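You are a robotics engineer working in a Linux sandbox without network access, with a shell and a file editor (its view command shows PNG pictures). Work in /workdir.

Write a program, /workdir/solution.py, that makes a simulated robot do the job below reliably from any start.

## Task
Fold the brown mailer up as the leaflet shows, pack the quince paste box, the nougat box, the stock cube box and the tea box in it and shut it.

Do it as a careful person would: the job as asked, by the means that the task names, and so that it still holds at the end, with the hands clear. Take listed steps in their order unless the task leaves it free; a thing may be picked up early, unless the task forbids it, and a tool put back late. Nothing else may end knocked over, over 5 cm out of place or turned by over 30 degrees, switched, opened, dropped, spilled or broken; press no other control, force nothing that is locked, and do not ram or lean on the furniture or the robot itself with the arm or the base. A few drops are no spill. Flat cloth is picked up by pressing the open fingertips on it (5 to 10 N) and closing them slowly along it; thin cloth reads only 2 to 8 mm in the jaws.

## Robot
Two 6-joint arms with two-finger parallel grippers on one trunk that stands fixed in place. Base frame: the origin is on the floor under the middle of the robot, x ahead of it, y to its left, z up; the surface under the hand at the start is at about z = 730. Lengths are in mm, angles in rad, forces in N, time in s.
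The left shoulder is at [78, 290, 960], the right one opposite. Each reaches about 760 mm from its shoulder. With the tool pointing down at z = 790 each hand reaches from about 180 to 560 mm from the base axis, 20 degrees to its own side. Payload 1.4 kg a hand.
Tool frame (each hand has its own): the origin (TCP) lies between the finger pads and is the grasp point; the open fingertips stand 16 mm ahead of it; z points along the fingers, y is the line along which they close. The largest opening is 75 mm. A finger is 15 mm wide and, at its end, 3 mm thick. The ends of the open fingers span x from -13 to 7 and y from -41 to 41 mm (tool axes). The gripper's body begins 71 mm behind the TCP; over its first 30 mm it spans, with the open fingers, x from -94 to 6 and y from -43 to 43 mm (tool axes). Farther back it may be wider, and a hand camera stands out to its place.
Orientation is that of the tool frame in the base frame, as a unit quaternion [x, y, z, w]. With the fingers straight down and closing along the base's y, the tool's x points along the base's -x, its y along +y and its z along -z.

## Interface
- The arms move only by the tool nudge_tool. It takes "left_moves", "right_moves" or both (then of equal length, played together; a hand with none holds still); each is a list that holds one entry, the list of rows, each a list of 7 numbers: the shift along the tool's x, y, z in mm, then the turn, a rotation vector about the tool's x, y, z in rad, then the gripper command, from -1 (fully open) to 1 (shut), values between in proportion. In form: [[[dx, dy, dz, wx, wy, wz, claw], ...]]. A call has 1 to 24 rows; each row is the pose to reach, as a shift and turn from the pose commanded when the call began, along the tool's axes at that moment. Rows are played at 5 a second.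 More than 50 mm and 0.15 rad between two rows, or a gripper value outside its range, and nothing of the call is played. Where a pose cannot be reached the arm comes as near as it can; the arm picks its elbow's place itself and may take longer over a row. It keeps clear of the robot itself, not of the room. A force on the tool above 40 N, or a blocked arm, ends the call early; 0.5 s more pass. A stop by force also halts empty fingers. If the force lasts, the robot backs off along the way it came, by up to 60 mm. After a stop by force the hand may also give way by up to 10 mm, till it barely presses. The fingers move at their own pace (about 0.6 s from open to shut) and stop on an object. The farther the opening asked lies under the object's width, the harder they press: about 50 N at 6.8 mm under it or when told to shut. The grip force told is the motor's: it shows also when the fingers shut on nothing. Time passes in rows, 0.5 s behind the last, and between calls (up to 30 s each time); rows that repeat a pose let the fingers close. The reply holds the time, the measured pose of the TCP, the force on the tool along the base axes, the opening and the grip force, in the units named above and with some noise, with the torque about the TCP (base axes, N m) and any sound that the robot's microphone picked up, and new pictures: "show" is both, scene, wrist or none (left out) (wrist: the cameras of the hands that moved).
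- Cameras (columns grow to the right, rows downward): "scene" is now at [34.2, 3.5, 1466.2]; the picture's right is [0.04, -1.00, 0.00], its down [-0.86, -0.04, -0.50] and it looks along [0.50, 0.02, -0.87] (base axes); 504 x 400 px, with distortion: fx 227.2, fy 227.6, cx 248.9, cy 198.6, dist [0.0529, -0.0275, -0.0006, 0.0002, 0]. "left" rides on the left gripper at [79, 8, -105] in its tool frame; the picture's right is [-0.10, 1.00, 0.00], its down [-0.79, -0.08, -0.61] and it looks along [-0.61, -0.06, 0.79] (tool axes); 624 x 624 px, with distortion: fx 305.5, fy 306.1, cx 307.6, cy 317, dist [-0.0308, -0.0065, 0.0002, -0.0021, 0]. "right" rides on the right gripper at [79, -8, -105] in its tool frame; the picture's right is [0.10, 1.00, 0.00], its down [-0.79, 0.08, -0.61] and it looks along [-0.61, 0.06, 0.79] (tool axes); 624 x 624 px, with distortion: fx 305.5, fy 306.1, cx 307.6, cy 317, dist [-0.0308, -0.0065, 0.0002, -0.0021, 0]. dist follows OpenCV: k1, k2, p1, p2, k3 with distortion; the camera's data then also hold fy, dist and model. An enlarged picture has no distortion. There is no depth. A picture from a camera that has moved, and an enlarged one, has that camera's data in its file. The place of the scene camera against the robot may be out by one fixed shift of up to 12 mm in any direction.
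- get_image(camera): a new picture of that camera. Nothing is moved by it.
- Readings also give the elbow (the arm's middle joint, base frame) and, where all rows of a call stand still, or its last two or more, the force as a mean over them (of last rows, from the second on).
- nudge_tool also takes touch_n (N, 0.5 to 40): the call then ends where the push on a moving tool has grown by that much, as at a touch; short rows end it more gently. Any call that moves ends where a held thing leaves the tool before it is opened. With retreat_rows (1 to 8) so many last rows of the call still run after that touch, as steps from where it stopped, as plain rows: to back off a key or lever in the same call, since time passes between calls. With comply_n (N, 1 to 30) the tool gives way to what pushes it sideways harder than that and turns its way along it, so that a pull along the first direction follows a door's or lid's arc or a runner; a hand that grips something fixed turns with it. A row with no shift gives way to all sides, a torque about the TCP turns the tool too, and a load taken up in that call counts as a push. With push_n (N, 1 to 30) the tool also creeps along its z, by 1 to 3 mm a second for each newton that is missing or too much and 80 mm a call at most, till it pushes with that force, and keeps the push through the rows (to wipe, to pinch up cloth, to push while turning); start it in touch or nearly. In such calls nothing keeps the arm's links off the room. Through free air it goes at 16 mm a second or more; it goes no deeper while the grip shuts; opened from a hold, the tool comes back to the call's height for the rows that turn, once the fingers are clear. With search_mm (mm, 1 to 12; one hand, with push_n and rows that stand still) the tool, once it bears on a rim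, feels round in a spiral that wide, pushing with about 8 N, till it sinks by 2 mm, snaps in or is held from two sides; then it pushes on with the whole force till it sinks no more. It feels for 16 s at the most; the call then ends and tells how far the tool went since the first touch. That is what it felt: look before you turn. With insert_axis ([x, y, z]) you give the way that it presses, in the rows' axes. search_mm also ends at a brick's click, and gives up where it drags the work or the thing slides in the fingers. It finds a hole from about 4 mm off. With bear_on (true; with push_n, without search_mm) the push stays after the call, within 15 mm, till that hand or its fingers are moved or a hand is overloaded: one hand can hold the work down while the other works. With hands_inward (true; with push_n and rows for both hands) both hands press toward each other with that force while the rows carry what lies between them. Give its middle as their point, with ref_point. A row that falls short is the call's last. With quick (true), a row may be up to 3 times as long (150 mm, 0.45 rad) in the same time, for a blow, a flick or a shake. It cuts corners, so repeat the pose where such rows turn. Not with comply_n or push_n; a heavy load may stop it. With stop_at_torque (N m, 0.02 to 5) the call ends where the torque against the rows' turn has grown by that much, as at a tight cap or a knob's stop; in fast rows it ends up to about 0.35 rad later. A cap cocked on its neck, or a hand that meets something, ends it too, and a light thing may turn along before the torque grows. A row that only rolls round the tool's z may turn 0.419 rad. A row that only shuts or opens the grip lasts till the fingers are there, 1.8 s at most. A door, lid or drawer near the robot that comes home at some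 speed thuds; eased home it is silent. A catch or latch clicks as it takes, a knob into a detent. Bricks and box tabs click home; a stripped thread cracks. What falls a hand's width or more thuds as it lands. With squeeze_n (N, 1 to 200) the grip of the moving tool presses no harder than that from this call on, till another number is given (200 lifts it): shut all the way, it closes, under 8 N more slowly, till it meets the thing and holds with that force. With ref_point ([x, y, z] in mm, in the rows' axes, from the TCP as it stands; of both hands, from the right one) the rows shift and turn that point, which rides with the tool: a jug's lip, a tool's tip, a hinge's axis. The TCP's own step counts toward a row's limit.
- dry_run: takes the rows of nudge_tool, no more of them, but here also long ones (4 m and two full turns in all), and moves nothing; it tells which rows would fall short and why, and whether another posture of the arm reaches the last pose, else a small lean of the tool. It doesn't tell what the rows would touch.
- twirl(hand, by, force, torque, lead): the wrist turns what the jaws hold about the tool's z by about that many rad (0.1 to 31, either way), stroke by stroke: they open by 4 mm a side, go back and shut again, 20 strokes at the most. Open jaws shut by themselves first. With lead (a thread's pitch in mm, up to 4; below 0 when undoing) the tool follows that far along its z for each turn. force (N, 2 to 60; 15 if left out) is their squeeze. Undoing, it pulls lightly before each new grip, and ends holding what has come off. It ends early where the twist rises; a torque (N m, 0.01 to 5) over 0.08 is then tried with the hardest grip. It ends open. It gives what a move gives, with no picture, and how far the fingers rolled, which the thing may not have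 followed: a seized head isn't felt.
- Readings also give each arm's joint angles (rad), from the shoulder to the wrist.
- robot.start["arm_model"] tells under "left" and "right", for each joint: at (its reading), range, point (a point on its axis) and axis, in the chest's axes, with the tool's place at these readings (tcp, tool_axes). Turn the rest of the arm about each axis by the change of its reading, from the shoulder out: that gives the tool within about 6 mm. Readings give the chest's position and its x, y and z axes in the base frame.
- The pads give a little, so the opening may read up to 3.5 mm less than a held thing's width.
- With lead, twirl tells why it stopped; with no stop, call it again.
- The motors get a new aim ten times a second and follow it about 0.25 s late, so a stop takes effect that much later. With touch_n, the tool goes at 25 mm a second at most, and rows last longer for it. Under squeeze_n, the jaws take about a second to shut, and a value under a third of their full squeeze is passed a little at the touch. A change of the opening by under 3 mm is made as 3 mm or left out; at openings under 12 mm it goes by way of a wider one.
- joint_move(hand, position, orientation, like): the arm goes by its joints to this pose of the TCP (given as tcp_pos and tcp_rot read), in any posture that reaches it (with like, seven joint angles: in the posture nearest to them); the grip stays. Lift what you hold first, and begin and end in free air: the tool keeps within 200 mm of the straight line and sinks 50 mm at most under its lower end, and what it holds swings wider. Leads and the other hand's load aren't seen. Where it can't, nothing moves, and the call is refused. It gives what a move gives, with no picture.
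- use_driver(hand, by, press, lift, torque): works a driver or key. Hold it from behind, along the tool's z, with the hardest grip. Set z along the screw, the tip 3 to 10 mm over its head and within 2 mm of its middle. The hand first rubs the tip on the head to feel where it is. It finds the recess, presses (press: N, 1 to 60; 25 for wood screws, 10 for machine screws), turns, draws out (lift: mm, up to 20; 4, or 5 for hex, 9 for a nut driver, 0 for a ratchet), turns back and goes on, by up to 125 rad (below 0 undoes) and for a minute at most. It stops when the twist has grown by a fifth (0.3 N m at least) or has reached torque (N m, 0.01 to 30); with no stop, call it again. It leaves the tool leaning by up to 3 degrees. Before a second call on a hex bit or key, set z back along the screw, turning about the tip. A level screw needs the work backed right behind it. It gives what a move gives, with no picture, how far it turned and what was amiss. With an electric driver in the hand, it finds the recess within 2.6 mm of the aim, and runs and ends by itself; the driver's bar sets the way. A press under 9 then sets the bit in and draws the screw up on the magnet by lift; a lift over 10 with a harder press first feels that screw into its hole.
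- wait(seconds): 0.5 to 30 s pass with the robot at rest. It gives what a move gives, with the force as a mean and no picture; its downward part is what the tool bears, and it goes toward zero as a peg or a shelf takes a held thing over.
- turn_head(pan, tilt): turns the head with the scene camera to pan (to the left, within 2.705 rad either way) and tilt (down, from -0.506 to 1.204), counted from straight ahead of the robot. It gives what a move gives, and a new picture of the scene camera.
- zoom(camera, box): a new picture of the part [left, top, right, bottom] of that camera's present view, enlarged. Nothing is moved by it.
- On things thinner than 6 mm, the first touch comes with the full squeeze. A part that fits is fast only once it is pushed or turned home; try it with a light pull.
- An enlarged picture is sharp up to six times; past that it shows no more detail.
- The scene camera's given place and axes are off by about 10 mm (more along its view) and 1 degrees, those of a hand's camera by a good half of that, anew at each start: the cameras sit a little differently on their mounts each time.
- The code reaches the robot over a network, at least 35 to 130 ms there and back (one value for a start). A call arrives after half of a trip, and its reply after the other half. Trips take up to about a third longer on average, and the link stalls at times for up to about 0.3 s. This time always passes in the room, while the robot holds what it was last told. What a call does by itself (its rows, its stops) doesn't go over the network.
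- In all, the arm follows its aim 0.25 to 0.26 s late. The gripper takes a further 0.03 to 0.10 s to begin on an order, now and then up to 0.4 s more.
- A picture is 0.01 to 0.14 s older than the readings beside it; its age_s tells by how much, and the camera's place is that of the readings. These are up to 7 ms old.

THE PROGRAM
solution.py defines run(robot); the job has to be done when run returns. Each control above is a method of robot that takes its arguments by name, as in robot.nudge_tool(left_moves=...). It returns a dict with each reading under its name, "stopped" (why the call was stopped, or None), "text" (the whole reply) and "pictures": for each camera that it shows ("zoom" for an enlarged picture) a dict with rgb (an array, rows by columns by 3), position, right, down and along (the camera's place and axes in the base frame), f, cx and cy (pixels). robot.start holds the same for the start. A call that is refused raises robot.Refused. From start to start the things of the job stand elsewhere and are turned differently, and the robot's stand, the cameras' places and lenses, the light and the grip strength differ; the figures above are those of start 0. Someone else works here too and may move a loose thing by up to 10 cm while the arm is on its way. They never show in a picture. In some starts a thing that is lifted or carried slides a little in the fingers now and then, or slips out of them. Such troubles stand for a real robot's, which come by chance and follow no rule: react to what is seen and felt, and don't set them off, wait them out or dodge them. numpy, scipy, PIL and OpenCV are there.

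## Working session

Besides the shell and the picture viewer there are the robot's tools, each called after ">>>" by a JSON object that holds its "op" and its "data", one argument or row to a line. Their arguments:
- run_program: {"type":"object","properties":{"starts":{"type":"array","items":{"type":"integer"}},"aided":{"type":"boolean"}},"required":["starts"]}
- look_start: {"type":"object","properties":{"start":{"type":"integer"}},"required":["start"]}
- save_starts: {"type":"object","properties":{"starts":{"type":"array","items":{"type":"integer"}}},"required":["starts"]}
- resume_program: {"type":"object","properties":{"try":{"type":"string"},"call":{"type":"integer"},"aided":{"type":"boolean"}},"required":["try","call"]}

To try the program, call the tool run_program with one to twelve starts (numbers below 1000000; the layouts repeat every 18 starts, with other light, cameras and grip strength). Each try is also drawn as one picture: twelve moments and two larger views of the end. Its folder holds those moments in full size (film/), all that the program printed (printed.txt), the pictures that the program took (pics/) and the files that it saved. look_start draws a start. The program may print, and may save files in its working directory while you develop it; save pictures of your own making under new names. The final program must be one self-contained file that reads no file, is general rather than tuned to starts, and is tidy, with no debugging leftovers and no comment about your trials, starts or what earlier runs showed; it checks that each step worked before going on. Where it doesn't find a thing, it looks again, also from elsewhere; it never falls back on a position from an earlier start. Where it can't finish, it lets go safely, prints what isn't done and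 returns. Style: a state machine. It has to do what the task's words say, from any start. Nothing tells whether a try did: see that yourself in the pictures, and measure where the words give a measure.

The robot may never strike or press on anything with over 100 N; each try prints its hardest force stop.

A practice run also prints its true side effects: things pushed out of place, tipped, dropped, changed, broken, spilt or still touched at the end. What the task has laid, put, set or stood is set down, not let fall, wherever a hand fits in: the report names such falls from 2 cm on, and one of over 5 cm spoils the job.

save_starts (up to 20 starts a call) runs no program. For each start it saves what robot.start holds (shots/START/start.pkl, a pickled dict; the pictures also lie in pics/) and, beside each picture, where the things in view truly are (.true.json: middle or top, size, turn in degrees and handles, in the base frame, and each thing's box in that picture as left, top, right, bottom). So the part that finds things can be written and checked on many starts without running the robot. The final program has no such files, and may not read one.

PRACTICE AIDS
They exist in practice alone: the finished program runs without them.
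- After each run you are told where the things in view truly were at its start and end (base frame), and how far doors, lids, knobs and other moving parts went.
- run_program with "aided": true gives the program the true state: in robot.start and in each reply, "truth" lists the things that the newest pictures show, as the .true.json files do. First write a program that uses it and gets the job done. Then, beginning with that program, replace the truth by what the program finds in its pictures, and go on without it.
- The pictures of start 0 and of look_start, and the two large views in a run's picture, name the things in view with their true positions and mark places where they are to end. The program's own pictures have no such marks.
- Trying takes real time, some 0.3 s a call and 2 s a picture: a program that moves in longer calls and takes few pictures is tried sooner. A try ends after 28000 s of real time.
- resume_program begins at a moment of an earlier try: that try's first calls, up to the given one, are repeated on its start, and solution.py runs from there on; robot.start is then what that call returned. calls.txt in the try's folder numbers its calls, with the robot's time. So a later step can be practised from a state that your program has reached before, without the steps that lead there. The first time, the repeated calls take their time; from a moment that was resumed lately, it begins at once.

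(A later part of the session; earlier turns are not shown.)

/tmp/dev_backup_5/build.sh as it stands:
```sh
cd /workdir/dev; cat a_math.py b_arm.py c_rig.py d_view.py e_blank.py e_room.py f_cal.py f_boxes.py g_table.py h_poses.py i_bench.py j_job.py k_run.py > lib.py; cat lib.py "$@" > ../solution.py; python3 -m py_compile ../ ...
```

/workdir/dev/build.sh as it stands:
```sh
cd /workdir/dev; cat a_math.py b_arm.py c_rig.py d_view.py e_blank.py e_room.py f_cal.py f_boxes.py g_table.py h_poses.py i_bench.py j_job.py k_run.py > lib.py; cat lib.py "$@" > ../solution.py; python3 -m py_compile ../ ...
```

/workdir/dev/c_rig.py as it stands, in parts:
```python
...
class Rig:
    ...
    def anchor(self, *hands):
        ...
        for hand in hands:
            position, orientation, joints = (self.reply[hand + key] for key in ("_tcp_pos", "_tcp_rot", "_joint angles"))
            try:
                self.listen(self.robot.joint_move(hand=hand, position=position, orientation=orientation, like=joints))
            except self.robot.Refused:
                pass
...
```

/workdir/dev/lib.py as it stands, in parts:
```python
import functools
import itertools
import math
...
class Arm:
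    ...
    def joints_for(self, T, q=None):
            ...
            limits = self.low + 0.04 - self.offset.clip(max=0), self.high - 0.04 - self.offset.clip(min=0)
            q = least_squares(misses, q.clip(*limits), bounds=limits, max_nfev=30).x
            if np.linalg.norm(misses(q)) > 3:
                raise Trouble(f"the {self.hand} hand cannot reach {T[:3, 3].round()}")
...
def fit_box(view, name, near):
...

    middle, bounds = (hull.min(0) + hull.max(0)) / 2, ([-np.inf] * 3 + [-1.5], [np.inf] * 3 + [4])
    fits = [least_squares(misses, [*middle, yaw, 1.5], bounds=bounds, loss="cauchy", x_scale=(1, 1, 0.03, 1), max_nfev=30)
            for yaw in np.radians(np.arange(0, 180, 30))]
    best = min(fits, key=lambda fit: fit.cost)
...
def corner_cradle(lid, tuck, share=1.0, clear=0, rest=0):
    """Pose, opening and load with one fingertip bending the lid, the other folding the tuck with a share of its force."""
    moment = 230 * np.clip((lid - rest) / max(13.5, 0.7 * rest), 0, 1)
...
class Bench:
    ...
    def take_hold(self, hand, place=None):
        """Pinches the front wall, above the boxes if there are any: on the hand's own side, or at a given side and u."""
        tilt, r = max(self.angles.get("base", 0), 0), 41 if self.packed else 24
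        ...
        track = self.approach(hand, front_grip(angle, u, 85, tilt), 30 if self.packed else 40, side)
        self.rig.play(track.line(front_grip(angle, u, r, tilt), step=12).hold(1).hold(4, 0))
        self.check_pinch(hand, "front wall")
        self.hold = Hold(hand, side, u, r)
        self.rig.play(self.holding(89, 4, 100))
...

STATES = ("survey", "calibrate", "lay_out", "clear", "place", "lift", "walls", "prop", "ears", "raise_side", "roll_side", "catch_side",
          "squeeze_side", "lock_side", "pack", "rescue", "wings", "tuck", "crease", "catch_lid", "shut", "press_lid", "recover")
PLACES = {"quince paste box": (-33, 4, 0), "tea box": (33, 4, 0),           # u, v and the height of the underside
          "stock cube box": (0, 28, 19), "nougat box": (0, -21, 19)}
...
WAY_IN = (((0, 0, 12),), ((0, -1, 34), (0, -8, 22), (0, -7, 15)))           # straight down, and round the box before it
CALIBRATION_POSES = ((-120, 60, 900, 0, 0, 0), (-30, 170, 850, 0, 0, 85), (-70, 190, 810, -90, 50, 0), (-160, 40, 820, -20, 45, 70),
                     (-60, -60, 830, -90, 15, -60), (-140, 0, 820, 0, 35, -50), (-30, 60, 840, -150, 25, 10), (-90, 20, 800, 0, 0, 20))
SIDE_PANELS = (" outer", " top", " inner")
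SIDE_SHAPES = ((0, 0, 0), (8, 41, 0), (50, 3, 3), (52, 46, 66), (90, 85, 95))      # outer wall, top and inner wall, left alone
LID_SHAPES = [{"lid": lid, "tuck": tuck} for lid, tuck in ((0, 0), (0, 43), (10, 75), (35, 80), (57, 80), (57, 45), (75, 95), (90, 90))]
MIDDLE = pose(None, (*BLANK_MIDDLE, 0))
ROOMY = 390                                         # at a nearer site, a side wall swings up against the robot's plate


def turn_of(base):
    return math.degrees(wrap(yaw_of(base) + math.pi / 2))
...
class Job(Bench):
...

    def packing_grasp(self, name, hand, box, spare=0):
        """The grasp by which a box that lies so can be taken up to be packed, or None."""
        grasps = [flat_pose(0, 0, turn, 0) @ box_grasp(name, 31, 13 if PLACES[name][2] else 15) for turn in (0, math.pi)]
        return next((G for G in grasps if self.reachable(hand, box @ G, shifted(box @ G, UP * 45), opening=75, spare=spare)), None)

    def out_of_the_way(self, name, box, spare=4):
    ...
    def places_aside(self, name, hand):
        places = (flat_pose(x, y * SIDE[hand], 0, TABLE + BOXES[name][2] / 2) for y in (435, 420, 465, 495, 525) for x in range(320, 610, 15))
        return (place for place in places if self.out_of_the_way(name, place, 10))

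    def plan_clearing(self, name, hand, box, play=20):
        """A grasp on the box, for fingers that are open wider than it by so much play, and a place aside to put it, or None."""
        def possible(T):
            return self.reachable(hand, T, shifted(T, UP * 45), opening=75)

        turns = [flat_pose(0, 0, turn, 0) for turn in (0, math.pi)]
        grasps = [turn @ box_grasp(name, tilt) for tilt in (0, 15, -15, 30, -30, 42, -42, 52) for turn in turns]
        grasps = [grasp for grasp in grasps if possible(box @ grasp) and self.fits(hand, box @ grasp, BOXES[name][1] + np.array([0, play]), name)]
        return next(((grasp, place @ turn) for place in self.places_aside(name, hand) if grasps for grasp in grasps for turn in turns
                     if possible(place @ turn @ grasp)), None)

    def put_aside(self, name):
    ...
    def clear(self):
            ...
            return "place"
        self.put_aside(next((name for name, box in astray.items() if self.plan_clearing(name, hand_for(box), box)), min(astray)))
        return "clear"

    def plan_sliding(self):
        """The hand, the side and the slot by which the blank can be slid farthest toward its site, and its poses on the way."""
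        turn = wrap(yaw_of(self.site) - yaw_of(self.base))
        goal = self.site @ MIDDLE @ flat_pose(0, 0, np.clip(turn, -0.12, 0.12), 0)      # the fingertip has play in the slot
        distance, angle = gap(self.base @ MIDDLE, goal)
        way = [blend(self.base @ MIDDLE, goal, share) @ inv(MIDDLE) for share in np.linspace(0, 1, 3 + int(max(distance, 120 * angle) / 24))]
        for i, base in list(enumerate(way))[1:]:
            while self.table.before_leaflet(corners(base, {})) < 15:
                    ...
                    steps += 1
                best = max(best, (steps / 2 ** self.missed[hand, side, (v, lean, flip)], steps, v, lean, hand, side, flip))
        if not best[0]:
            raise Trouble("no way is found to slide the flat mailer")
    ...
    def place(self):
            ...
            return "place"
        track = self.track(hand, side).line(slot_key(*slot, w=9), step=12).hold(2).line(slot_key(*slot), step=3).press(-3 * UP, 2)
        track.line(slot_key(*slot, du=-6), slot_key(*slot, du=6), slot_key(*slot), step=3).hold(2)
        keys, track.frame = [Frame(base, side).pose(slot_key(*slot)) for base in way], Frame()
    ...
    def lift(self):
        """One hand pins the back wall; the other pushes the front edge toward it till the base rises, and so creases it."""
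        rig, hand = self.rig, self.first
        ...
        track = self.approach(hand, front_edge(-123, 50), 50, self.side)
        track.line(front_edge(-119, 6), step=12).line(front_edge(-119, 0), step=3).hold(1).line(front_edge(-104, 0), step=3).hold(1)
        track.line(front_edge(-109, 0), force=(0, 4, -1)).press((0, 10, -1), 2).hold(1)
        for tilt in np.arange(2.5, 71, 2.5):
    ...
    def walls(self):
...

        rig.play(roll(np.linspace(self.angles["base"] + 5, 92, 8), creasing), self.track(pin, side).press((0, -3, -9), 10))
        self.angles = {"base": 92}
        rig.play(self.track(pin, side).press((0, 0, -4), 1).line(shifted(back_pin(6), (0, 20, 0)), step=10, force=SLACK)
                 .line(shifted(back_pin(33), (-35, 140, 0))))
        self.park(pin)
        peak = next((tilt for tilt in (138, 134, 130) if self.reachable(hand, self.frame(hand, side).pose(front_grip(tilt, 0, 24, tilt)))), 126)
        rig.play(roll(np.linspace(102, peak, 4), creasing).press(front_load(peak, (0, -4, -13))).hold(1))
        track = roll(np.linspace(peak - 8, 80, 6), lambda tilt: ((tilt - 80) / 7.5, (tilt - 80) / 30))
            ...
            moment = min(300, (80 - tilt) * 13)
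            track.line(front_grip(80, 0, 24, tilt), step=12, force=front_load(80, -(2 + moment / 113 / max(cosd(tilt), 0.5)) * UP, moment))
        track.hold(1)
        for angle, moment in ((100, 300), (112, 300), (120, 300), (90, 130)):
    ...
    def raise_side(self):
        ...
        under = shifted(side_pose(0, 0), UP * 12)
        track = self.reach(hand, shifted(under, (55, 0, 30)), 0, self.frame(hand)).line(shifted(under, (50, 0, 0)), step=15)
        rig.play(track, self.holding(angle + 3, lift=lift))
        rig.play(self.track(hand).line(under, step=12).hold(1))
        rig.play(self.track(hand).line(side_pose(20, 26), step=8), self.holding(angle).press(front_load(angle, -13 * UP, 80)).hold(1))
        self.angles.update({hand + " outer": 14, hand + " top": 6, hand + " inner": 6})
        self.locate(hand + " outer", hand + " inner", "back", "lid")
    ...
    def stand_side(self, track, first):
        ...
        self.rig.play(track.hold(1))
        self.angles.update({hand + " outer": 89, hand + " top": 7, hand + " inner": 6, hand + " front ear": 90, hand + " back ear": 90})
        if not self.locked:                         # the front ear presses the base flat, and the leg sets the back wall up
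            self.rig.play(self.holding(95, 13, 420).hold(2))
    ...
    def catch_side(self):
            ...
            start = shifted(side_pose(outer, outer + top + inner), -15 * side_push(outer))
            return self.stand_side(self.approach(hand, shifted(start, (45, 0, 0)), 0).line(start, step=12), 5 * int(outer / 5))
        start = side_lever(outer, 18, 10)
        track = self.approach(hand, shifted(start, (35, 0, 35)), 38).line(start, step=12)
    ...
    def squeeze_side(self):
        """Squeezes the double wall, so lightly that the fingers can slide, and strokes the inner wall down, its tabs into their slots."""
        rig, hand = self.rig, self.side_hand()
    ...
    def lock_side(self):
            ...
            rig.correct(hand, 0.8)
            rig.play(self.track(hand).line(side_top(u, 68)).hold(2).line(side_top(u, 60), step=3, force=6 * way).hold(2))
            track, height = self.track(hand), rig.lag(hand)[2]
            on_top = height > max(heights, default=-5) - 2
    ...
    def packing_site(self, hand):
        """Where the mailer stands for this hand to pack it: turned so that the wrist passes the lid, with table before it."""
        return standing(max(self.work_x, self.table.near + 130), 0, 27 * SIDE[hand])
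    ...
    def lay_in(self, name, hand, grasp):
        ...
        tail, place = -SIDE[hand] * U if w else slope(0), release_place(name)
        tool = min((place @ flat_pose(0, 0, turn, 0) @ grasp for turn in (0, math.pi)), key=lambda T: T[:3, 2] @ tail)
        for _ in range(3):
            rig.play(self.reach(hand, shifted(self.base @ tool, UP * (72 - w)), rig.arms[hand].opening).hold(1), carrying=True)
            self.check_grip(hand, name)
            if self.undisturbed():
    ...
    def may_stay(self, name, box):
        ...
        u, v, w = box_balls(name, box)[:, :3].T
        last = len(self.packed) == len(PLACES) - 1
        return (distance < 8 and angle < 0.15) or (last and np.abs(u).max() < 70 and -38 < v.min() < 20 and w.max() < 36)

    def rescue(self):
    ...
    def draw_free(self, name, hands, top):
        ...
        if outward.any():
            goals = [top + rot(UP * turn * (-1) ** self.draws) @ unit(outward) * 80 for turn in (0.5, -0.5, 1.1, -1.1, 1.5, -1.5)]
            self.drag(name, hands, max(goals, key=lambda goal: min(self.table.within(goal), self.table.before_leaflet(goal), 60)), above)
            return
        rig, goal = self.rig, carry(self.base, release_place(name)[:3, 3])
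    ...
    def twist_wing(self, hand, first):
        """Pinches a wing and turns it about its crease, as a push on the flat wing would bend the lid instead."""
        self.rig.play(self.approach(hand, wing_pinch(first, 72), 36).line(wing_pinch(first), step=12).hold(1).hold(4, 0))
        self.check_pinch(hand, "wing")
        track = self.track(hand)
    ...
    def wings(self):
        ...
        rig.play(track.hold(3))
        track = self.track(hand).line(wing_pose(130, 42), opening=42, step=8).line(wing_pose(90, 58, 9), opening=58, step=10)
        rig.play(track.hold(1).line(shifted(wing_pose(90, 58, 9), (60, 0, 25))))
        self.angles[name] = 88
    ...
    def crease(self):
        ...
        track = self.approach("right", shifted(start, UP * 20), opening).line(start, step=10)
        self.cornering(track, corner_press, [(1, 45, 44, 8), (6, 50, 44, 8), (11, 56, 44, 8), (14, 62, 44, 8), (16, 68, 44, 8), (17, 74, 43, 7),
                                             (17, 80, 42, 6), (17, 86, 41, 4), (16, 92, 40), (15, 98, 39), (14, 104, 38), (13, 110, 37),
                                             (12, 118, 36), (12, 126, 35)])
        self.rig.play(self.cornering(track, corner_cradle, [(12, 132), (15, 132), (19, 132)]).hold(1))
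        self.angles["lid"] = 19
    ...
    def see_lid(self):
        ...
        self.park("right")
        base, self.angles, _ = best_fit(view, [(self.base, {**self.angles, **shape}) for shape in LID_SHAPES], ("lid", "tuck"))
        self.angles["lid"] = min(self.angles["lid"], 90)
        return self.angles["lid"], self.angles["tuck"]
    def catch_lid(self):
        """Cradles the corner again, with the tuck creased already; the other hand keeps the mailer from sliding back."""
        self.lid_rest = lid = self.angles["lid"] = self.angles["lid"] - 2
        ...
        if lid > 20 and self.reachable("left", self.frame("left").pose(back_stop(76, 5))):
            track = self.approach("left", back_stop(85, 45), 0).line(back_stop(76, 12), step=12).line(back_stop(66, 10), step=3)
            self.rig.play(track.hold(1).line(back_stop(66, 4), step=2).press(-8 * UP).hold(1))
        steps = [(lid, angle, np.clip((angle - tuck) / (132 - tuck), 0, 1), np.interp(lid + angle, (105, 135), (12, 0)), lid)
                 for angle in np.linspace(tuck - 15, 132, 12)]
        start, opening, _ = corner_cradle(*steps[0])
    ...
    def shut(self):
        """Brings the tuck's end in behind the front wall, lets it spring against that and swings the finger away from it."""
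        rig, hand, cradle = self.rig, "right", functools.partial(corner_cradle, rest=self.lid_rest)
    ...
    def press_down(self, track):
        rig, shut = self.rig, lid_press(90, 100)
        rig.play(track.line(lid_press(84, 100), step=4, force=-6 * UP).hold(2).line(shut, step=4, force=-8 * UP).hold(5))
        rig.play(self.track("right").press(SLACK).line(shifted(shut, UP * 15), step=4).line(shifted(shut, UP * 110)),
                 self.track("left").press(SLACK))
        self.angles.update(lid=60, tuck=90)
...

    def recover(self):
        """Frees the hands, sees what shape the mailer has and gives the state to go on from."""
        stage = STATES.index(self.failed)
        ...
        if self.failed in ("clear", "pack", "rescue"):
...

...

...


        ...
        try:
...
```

```bash
cd /workdir/dev; cat > /tmp/e.py <<'EOF'
from sub import sub
J = 'j_job.py'
sub('c_rig.py', '''            position, orientation, joints = (self.reply[hand + key] for key in ("_tcp_pos", "_tcp_rot", "_joint angles"))
            try:
                self.listen(self.robot.joint_move(hand=hand, position=position, orientation=orientation, like=joints))
''', '''            place, turn, joints = (self.reply[hand + key] for key in ("_tcp_pos", "_tcp_rot", "_joint angles"))
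            try:
                self.listen(self.robot.joint_move(hand=hand, position=place, orientation=turn, like=joints))
''')
sub('f_boxes.py', '''    middle, bounds = (hull.min(0) + hull.max(0)) / 2, ([-np.inf] * 3 + [-1.5], [np.inf] * 3 + [4])
    fits = [least_squares(misses, [*middle, yaw, 1.5], bounds=bounds, loss="cauchy", x_scale=(1, 1, 0.03, 1), max_nfev=30)
''', '''    middle, bounds = (hull.min(0) + hull.max(0)) / 2, ([-np.inf] * 3 + [-1.5], [np.inf] * 3 + [4])
    fits = [least_squares(misses, [*middle, yaw, 1.5], "2-point", bounds, loss="cauchy", x_scale=(1, 1, 0.03, 1), max_nfev=30)
'''.replace(''' "2-point", bounds, loss="cauchy", x_scale=(1, 1, 0.03, 1), max_nfev=30)''', ''' bounds=bounds, loss="cauchy", x_scale=(1, 1, 0.03, 1),
                          max_nfev=30)'''))
sub('f_boxes.py', '''max_nfev=30)
            for yaw''', '''max_nfev=30) for yaw''')
sub('h_poses.py', '''with one fingertip bending the lid, the other folding the tuck with a share of its force."""''', '''with one fingertip bending the lid and one folding the tuck, with a share of its force."""''')
sub('i_bench.py', '''on the hand's own side, or at a given side and u."""''', '''on the hand's own side, or at a side and a u."""''')
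sub(J, '''STATES = ("survey", "calibrate", "lay_out", "clear", "place", "lift", "walls", "prop", "ears", "raise_side", "roll_side", "catch_side",
          "squeeze_side", "lock_side", "pack", "rescue", "wings", "tuck", "crease", "catch_lid", "shut", "press_lid", "recover")
''', '''STATES = ("survey", "calibrate", "lay_out", "clear", "place",                       # getting ready
          "lift", "walls", "prop",                                                  # back wall and front wall
          "ears", "raise_side", "roll_side", "catch_side", "squeeze_side", "lock_side",     # once for each side
          "pack", "rescue",
          "wings", "tuck", "crease", "catch_lid", "shut", "press_lid",
          "recover")                                                                # after a step has failed
''')
sub(J, '''CALIBRATION_POSES = ((-120, 60, 900, 0, 0, 0), (-30, 170, 850, 0, 0, 85), (-70, 190, 810, -90, 50, 0), (-160, 40, 820, -20, 45, 70),
                     (-60, -60, 830, -90, 15, -60), (-140, 0, 820, 0, 35, -50), (-30, 60, 840, -150, 25, 10), (-90, 20, 800, 0, 0, 20))
''', '''CALIBRATION_POSES = ((-120, 60, 900, 0, 0, 0), (-30, 170, 850, 0, 0, 85), (-70, 190, 810, -90, 50, 0),
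                     (-160, 40, 820, -20, 45, 70), (-60, -60, 830, -90, 15, -60), (-140, 0, 820, 0, 35, -50),
                     (-30, 60, 840, -150, 25, 10), (-90, 20, 800, 0, 0, 20))        # about the blank's middle
''')
sub(J, '''(90, 85, 95))      # outer wall, top and inner wall, left alone''', '''(90, 85, 95))       # in which these panels come to rest''')
sub(J, '''LID_SHAPES = [{"lid": lid, "tuck": tuck} for lid, tuck in ((0, 0), (0, 43), (10, 75), (35, 80), (57, 80), (57, 45), (75, 95), (90, 90))]
''', '''LID_SHAPES = [{"lid": lid, "tuck": tuck}
              for lid, tuck in ((0, 0), (0, 43), (10, 75), (35, 80), (57, 80), (57, 45), (75, 95), (90, 90))]
CREASING = ((1, 45, 44, 8), (6, 50, 44, 8), (11, 56, 44, 8), (14, 62, 44, 8), (16, 68, 44, 8),      # for corner_press
            (17, 74, 43, 7), (17, 80, 42, 6), (17, 86, 41, 4), (16, 92, 40), (15, 98, 39), (14, 104, 38),
            (13, 110, 37), (12, 118, 36), (12, 126, 35))
''')
sub(J, '''        self.cornering(track, corner_press, [(1, 45, 44, 8), (6, 50, 44, 8), (11, 56, 44, 8), (14, 62, 44, 8), (16, 68, 44, 8), (17, 74, 43, 7),
                                             (17, 80, 42, 6), (17, 86, 41, 4), (16, 92, 40), (15, 98, 39), (14, 104, 38), (13, 110, 37),
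                                             (12, 118, 36), (12, 126, 35)])
''', '''        self.cornering(track, corner_press, CREASING)
''')
sub(J, '''MIDDLE = pose(''', '''HALF_TURNS = [flat_pose(0, 0, turn, 0) for turn in (0, math.pi)]
MIDDLE = pose(''')
sub(J, '''        grasps = [flat_pose(0, 0, turn, 0) @ box_grasp(name, 31, 13 if PLACES[name][2] else 15) for turn in (0, math.pi)]
        return next((G for G in grasps if self.reachable(hand, box @ G, shifted(box @ G, UP * 45), opening=75, spare=spare)), None)
''', '''        grasps = [turn @ box_grasp(name, 31, 13 if PLACES[name][2] else 15) for turn in HALF_TURNS]
        return next((grasp for grasp in grasps if self.can_come_down(hand, box @ grasp, spare)), None)
''')
sub(J, '''    def packing_grasp(self''', '''    def can_come_down(self, hand, T, spare=0):
        """Whether the open hand reaches a pose from above."""
        return self.reachable(hand, T, shifted(T, UP * 45), opening=75, spare=spare)

    def packing_grasp(self''')
sub(J, '''TABLE + BOXES[name][2] / 2) for y in (435''', '''TABLE + BOXES[name][2] / 2)
                  for y in (435''')
sub(J, '''        """A grasp on the box, for fingers that are open wider than it by so much play, and a place aside to put it, or None."""
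        def possible(T):
            return self.reachable(hand, T, shifted(T, UP * 45), opening=75)

        turns = [flat_pose(0, 0, turn, 0) for turn in (0, math.pi)]
        grasps = [turn @ box_grasp(name, tilt) for tilt in (0, 15, -15, 30, -30, 42, -42, 52) for turn in turns]
        grasps = [grasp for grasp in grasps if possible(box @ grasp) and self.fits(hand, box @ grasp, BOXES[name][1] + np.array([0, play]), name)]
        return next(((grasp, place @ turn) for place in self.places_aside(name, hand) if grasps for grasp in grasps for turn in turns
                     if possible(place @ turn @ grasp)), None)
''', '''        """A grasp on the box, for fingers open wider than it by so much play, and a place aside to put it, or None."""
        openings = BOXES[name][1] + np.array([0, play])
        grasps = [turn @ box_grasp(name, tilt) for tilt in (0, 15, -15, 30, -30, 42, -42, 52) for turn in HALF_TURNS]
        grasps = [G for G in grasps if self.can_come_down(hand, box @ G) and self.fits(hand, box @ G, openings, name)]
        for place in self.places_aside(name, hand) if grasps else ():
            for grasp, turn in itertools.product(grasps, HALF_TURNS):
                if self.can_come_down(hand, place @ turn @ grasp):
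                    return grasp, place @ turn
        return None
''')
sub(J, '''        self.put_aside(next((name for name, box in astray.items() if self.plan_clearing(name, hand_for(box), box)), min(astray)))
''', '''        within_reach = (name for name, box in astray.items() if self.plan_clearing(name, hand_for(box), box))
        self.put_aside(next(within_reach, min(astray)))
''')
sub(J, '''"""The hand, the side and the slot by which the blank can be slid farthest toward its site, and its poses on the way."""''',
       '''"""The hand, side and slot by which the blank can be slid farthest toward its site, and its poses on the way."""''')
sub(J, '''0.12), 0)      # the fingertip has play in the slot''', '''0.12), 0)     # a fingertip has play in a slot''')
sub(J, '''        way = [blend(self.base @ MIDDLE, goal, share) @ inv(MIDDLE) for share in np.linspace(0, 1, 3 + int(max(distance, 120 * angle) / 24))]
''', '''        shares = np.linspace(0, 1, 3 + int(max(distance, 120 * angle) / 24))
        way = [blend(self.base @ MIDDLE, goal, share) @ inv(MIDDLE) for share in shares]
''')
sub(J, '''                best = max(best, (steps / 2 ** self.missed[hand, side, (v, lean, flip)], steps, v, lean, hand, side, flip))
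''', '''                worth = steps / 2 ** self.missed[hand, side, (v, lean, flip)]
                best = max(best, (worth, steps, v, lean, hand, side, flip))
''')
sub(J, '''.line(slot_key(*slot), step=3).press(-3 * UP, 2)
        track.line(slot_key(*slot, du=-6),''', '''.line(slot_key(*slot), step=3)
        track.press(-3 * UP, 2).line(slot_key(*slot, du=-6),''')
sub(J, '''"""One hand pins the back wall; the other pushes the front edge toward it till the base rises, and so creases it."""''',
       '''"""One hand pins the back wall; the other pushes the front edge toward it till the base rises at its crease."""''')
sub(J, '''.hold(1).line(front_edge(-104, 0), step=3).hold(1)
''', '''.hold(1)
        track.line(front_edge(-104, 0), step=3).hold(1)
''')
sub(J, '''        rig.play(roll(np.linspace(self.angles["base"] + 5, 92, 8), creasing), self.track(pin, side).press((0, -3, -9), 10))
''', '''        rig.play(roll(np.linspace(self.angles["base"] + 5, 92, 8), creasing),
                 self.track(pin, side).press((0, -3, -9), 10))
''')
sub(J, '''        peak = next((tilt for tilt in (138, 134, 130) if self.reachable(hand, self.frame(hand, side).pose(front_grip(tilt, 0, 24, tilt)))), 126)
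''', '''        grips = {tilt: self.frame(hand, side).pose(front_grip(tilt, 0, 24, tilt)) for tilt in (138, 134, 130)}
        peak = next((tilt for tilt, grip in grips.items() if self.reachable(hand, grip)), 126)
''')
sub(J, '''            track.line(front_grip(80, 0, 24, tilt), step=12, force=front_load(80, -(2 + moment / 113 / max(cosd(tilt), 0.5)) * UP, moment))
''', '''            down = 2 + moment / 113 / max(cosd(tilt), 0.5)
            track.line(front_grip(80, 0, 24, tilt), step=12, force=front_load(80, -down * UP, moment))
''')
sub(J, '''self.frame(hand)).line(shifted(under, (50, 0, 0)), step=15)
        rig.play(track, self.holding(angle + 3, lift=lift))
''', '''self.frame(hand))
        rig.play(track.line(shifted(under, (50, 0, 0)), step=15), self.holding(angle + 3, lift=lift))
''')
sub(J, '''step=8), self.holding(angle).press(''', '''step=8),
                 self.holding(angle).press(''')
sub(J, '''hand + " inner": 6, hand + " front ear": 90,''', '''hand + " inner": 6,
                            hand + " front ear": 90,''')
sub(J, '''        if not self.locked:                         # the front ear presses the base flat, and the leg sets the back wall up''',
       '''        if not self.locked:                         # the front ear presses the base flat; the leg sets the back wall up''')
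sub(J, '''            return self.stand_side(self.approach(hand, shifted(start, (45, 0, 0)), 0).line(start, step=12), 5 * int(outer / 5))
''', '''            track = self.approach(hand, shifted(start, (45, 0, 0)), 0).line(start, step=12)
            return self.stand_side(track, 5 * int(outer / 5))
''')
sub(J, '''"""Squeezes the double wall, so lightly that the fingers can slide, and strokes the inner wall down, its tabs into their slots."""''',
       '''"""Squeezes the double wall so lightly that the fingers can slide, and strokes its tabs down into their slots."""''')
sub(J, '''            rig.play(self.track(hand).line(side_top(u, 68)).hold(2).line(side_top(u, 60), step=3, force=6 * way).hold(2))
''', '''            track = self.track(hand).line(side_top(u, 68)).hold(2)
            rig.play(track.line(side_top(u, 60), step=3, force=6 * way).hold(2))
''')
sub(J, '''"""Where the mailer stands for this hand to pack it: turned so that the wrist passes the lid, with table before it."""''',
       '''"""Where this hand packs the mailer: turned so that the wrist passes the lid, and with table before it."""''')
sub(J, '''            rig.play(self.reach(hand, shifted(self.base @ tool, UP * (72 - w)), rig.arms[hand].opening).hold(1), carrying=True)
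''', '''            track = self.reach(hand, shifted(self.base @ tool, UP * (72 - w)), rig.arms[hand].opening)
            rig.play(track.hold(1), carrying=True)
''')
sub(J, '''        tool = min((place @ flat_pose(0, 0, turn, 0) @ grasp for turn in (0, math.pi)), key=''', '''        tool = min((place @ turn @ grasp for turn in HALF_TURNS), key=''')
sub(J, '''        last = len(self.packed) == len(PLACES) - 1
        return (distance < 8 and angle < 0.15) or (last and np.abs(u).max() < 70 and -38 < v.min() < 20 and w.max() < 36)
''', '''        clear_of_walls = np.abs(u).max() < 70 and -38 < v.min() < 20 and w.max() < 36
        return (distance < 8 and angle < 0.15) or (clear_of_walls and len(self.packed) == len(PLACES) - 1)
''')
sub(J, '''            goals = [top + rot(UP * turn * (-1) ** self.draws) @ unit(outward) * 80 for turn in (0.5, -0.5, 1.1, -1.1, 1.5, -1.5)]
            self.drag(name, hands, max(goals, key=lambda goal: min(self.table.within(goal), self.table.before_leaflet(goal), 60)), above)
''', '''            turns = np.array([0.5, -0.5, 1.1, -1.1, 1.5, -1.5]) * (-1) ** self.draws
            goals = [top + rot(UP * turn) @ unit(outward) * 80 for turn in turns]
            goal = max(goals, key=lambda point: min(self.table.within(point), self.table.before_leaflet(point), 60))
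            self.drag(name, hands, goal, above)
''')
sub(J, '''        self.rig.play(self.approach(hand, wing_pinch(first, 72), 36).line(wing_pinch(first), step=12).hold(1).hold(4, 0))
''', '''        track = self.approach(hand, wing_pinch(first, 72), 36)
        self.rig.play(track.line(wing_pinch(first), step=12).hold(1).hold(4, 0))
''')
sub(J, '''step=8).line(wing_pose(90, 58, 9), opening=58, step=10)
        rig.play(track.hold(1).line(''', '''step=8)
        track.line(wing_pose(90, 58, 9), opening=58, step=10)
        rig.play(track.hold(1).line(''')
sub(J, '''        base, self.angles, _ = best_fit(view, [(self.base, {**self.angles, **shape}) for shape in LID_SHAPES], ("lid", "tuck"))
''', '''        starts = [(self.base, {**self.angles, **shape}) for shape in LID_SHAPES]
        self.angles = best_fit(view, starts, ("lid", "tuck"))[1]
''')
sub(J, '''"""Cradles the corner again, with the tuck creased already; the other hand keeps the mailer from sliding back."""''',
       '''"""Cradles the corner again, with the tuck creased already; the other hand keeps the mailer from sliding."""''')
sub(J, '''.line(back_stop(76, 12), step=12).line(back_stop(66, 10), step=3)
            self.rig.play(track.hold(1).line(''', '''.line(back_stop(76, 12), step=12)
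            track.line(back_stop(66, 10), step=3)
            self.rig.play(track.hold(1).line(''')
sub(J, '''        steps = [(lid, angle, np.clip((angle - tuck) / (132 - tuck), 0, 1), np.interp(lid + angle, (105, 135), (12, 0)), lid)
''', '''        steps = [(lid, angle, np.interp(angle, (tuck, 132), (0, 1)), np.interp(lid + angle, (105, 135), (12, 0)), lid)
''')
sub(J, '''"""Brings the tuck's end in behind the front wall, lets it spring against that and swings the finger away from it."""''',
       '''"""Brings the tuck's end in behind the front wall, lets it spring against that and swings the finger off it."""''')
sub(J, '''        rig.play(track.line(lid_press(84, 100), step=4, force=-6 * UP).hold(2).line(shut, step=4, force=-8 * UP).hold(5))
''', '''        track.line(lid_press(84, 100), step=4, force=-6 * UP).hold(2)
        rig.play(track.line(shut, step=4, force=-8 * UP).hold(5))
''')
sub(J, '''        self.stop_work(keep_hold=STATES.index("prop") <= stage <= STATES.index("lock_side") and not self.failures["recover"])
''', '''        needs_hold = STATES.index("prop") <= stage <= STATES.index("lock_side")
        self.stop_work(keep_hold=needs_hold and not self.failures["recover"])
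''')
EOF
PYTHONPATH=. python3 /tmp/e.py; sh build.sh;  for f in a_math b_arm c_rig d_view e_blank e_room f_cal f_boxes g_table h_poses i_bench j_job k_run; do awk -v f=$f 'length>120 {print f":"FNR": "$0}' $f.py; done
cat > /tmp/unused.py <<'EOF'
import ast, re, collections
src = open('/workdir/dev/lib.py').read(); tree = ast.parse(src)
names = collections.Counter(re.findall(r'[A-Za-z_]\w*', src))
for node in ast.walk(tree):
    if isinstance(node, (ast.FunctionDef, ast.ClassDef)) and names[node.name] < 2: print('unused def', node.name)
    if isinstance(node, ast.FunctionDef):
        st = {n.id for n in ast.walk(node) if isinstance(n, ast.Name) and isinstance(n.ctx, ast.Store)} | {a.arg for a in node.args.args}
        ld = {n.id for n in ast.walk(node) if isinstance(n, ast.Name) and isinstance(n.ctx, ast.Load)}
        for x in st - ld - {'_', 'self'}: print('unused local', node.name, x)
for node in tree.body:
    if isinstance(node, ast.Assign):
        for n in ast.walk(node.targets[0]):
            if isinstance(n, ast.Name) and names[n.id] < 2: print('unused const', n.id)
import builtins
glob = {n.id for node in tree.body if isinstance(node, ast.Assign) for n in ast.walk(node) if isinstance(n, ast.Name)} | {n.name for n in tree.body if isinstance(n, (ast.FunctionDef, ast.ClassDef))} | {(a.asname or a.name) for n in tree.body if isinstance(n, (ast.Import, ast.ImportFrom)) for a in n.names} | set(dir(builtins))
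def check(f):
    st = {n.id for n in ast.walk(f) if isinstance(n, ast.Name) and isinstance(n.ctx, ast.Store)} | {a.arg for a in ast.walk(f) if isinstance(a, ast.arg)} | {n.name for n in ast.walk(f) if isinstance(n, (ast.FunctionDef, ast.ExceptHandler))}
    for n in ast.walk(f):
        if isinstance(n, ast.Name) and isinstance(n.ctx, ast.Load) and n.id not in st | glob: print('undefined', f.name, n.id)
for node in tree.body:
    for f in ([node] if isinstance(node, ast.FunctionDef) else [x for x in node.body if isinstance(x, ast.FunctionDef)] if isinstance(node, ast.ClassDef) else []): check(f)
EOF
python3 /tmp/unused.py
```

```text
j_job:422:         """Squeezes the double wall so lightly that the fingers can slide, and strokes its tabs down into their slots."""
unused def run
```

```bash
cd /workdir/dev; cat > /tmp/e.py <<'EOF'
from sub import sub
J = 'j_job.py'
sub(J, '''and strokes its tabs down into their slots."""''', '''and strokes its tabs into their slots."""''')
sub('a_math.py', '''import functools
''', '''"""Folds the brown mailer, packs the four small boxes in it and shuts it.

The job is a state machine (class Job, driven by work()). The mailer is followed as a model of hinged panels that is
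fitted to the pictures; the soft arms are calibrated on the flat mailer and exert force by aiming past their goals.
Lengths are in mm and forces in N; poses are 4 x 4 matrices in the base frame unless said otherwise."""
import functools
''')
sub(J, '''    def recover(self):
''', '''    def undone(self):
        """What is left of the job."""
        folding = ["folding the mailer up"] if len(self.locked) < 2 else []
        return folding + [f"packing the {name}" for name in PLACES if name not in self.packed] + ["shutting the mailer"]

    def recover(self):
''')
open('k_run.py', 'w').write('''

# ---------------------------------------------------------------- the state machine

PATIENCE = 4                                        # how often a state may fail
MOST_VISITS = 20                                    # and how often it may be entered
SETBACKS = (Trouble, ValueError, LookupError, cv2.error)        # the last three come of pictures that make no sense


def work(job, state):
    visits = Counter()
    while state != "done":
        visits[state] += 1
        try:
            if visits[state] > MOST_VISITS:
                raise Trouble("the step does not come to an end")
            state = getattr(job, state)()
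        except (*SETBACKS, job.rig.robot.Refused) as trouble:
            print(f"{state}: {trouble}")
            job.failures[state] += 1
            job.failed = job.failed if state == "recover" else state
            if job.failures[state] > PATIENCE:
                give_up(job)
                return
            state = "recover"
    print("The mailer is folded, packed and shut.")


def give_up(job):
    """Lets go, takes the hands clear and says what is not done."""
    for _ in range(2):
        try:
            job.stop_work()
            break
        except (*SETBACKS, job.rig.robot.Refused) as trouble:
            print(f"letting go: {trouble}")
    print(f"Stopped at the step '{job.failed}'. Not done: {', '.join(job.undone())}.")


def run(robot):
    work(Job(robot), "survey")
''')
EOF
PYTHONPATH=. python3 /tmp/e.py; sh build.sh; python3 /tmp/unused.py; awk 'length>120' lib.py; grep -n "^$" -A1 lib.py | head -0; python3 - <<'EOF'
import re
s=open('/workdir/dev/lib.py').read()
print(len(s.split('\n')), [m.start() for m in re.finditer(r'\n\n\n\n', s)], [s[:m.start()].count('\n') for m in re.finditer(r'[^\n]\n\n# ----', s)], re.findall(r' +\n', s))
EOF
cmp lib.py ../solution.py
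```

```text
unused def run
2480 [41162] [] []
```

```bash
cd /workdir/dev; python3 - <<'EOF'
s=open('f_cal.py').read().rstrip('\n')+'\n'; open('f_cal.py','w').write(s)
EOF
sh build.sh; python3 - <<'EOF'
import re
s=open('/workdir/dev/lib.py').read()
print([s[m.start()-60:m.end()+60] for m in re.finditer(r'\n\n\n\n', s)], [s[:m.start()].count('\n') for m in re.finditer(r'[^\n]\n\n?# -----', s)])
EOF
cmp lib.py ../solution.py; cp lib.py /tmp/v1_final.py
```

```text
[] []
```

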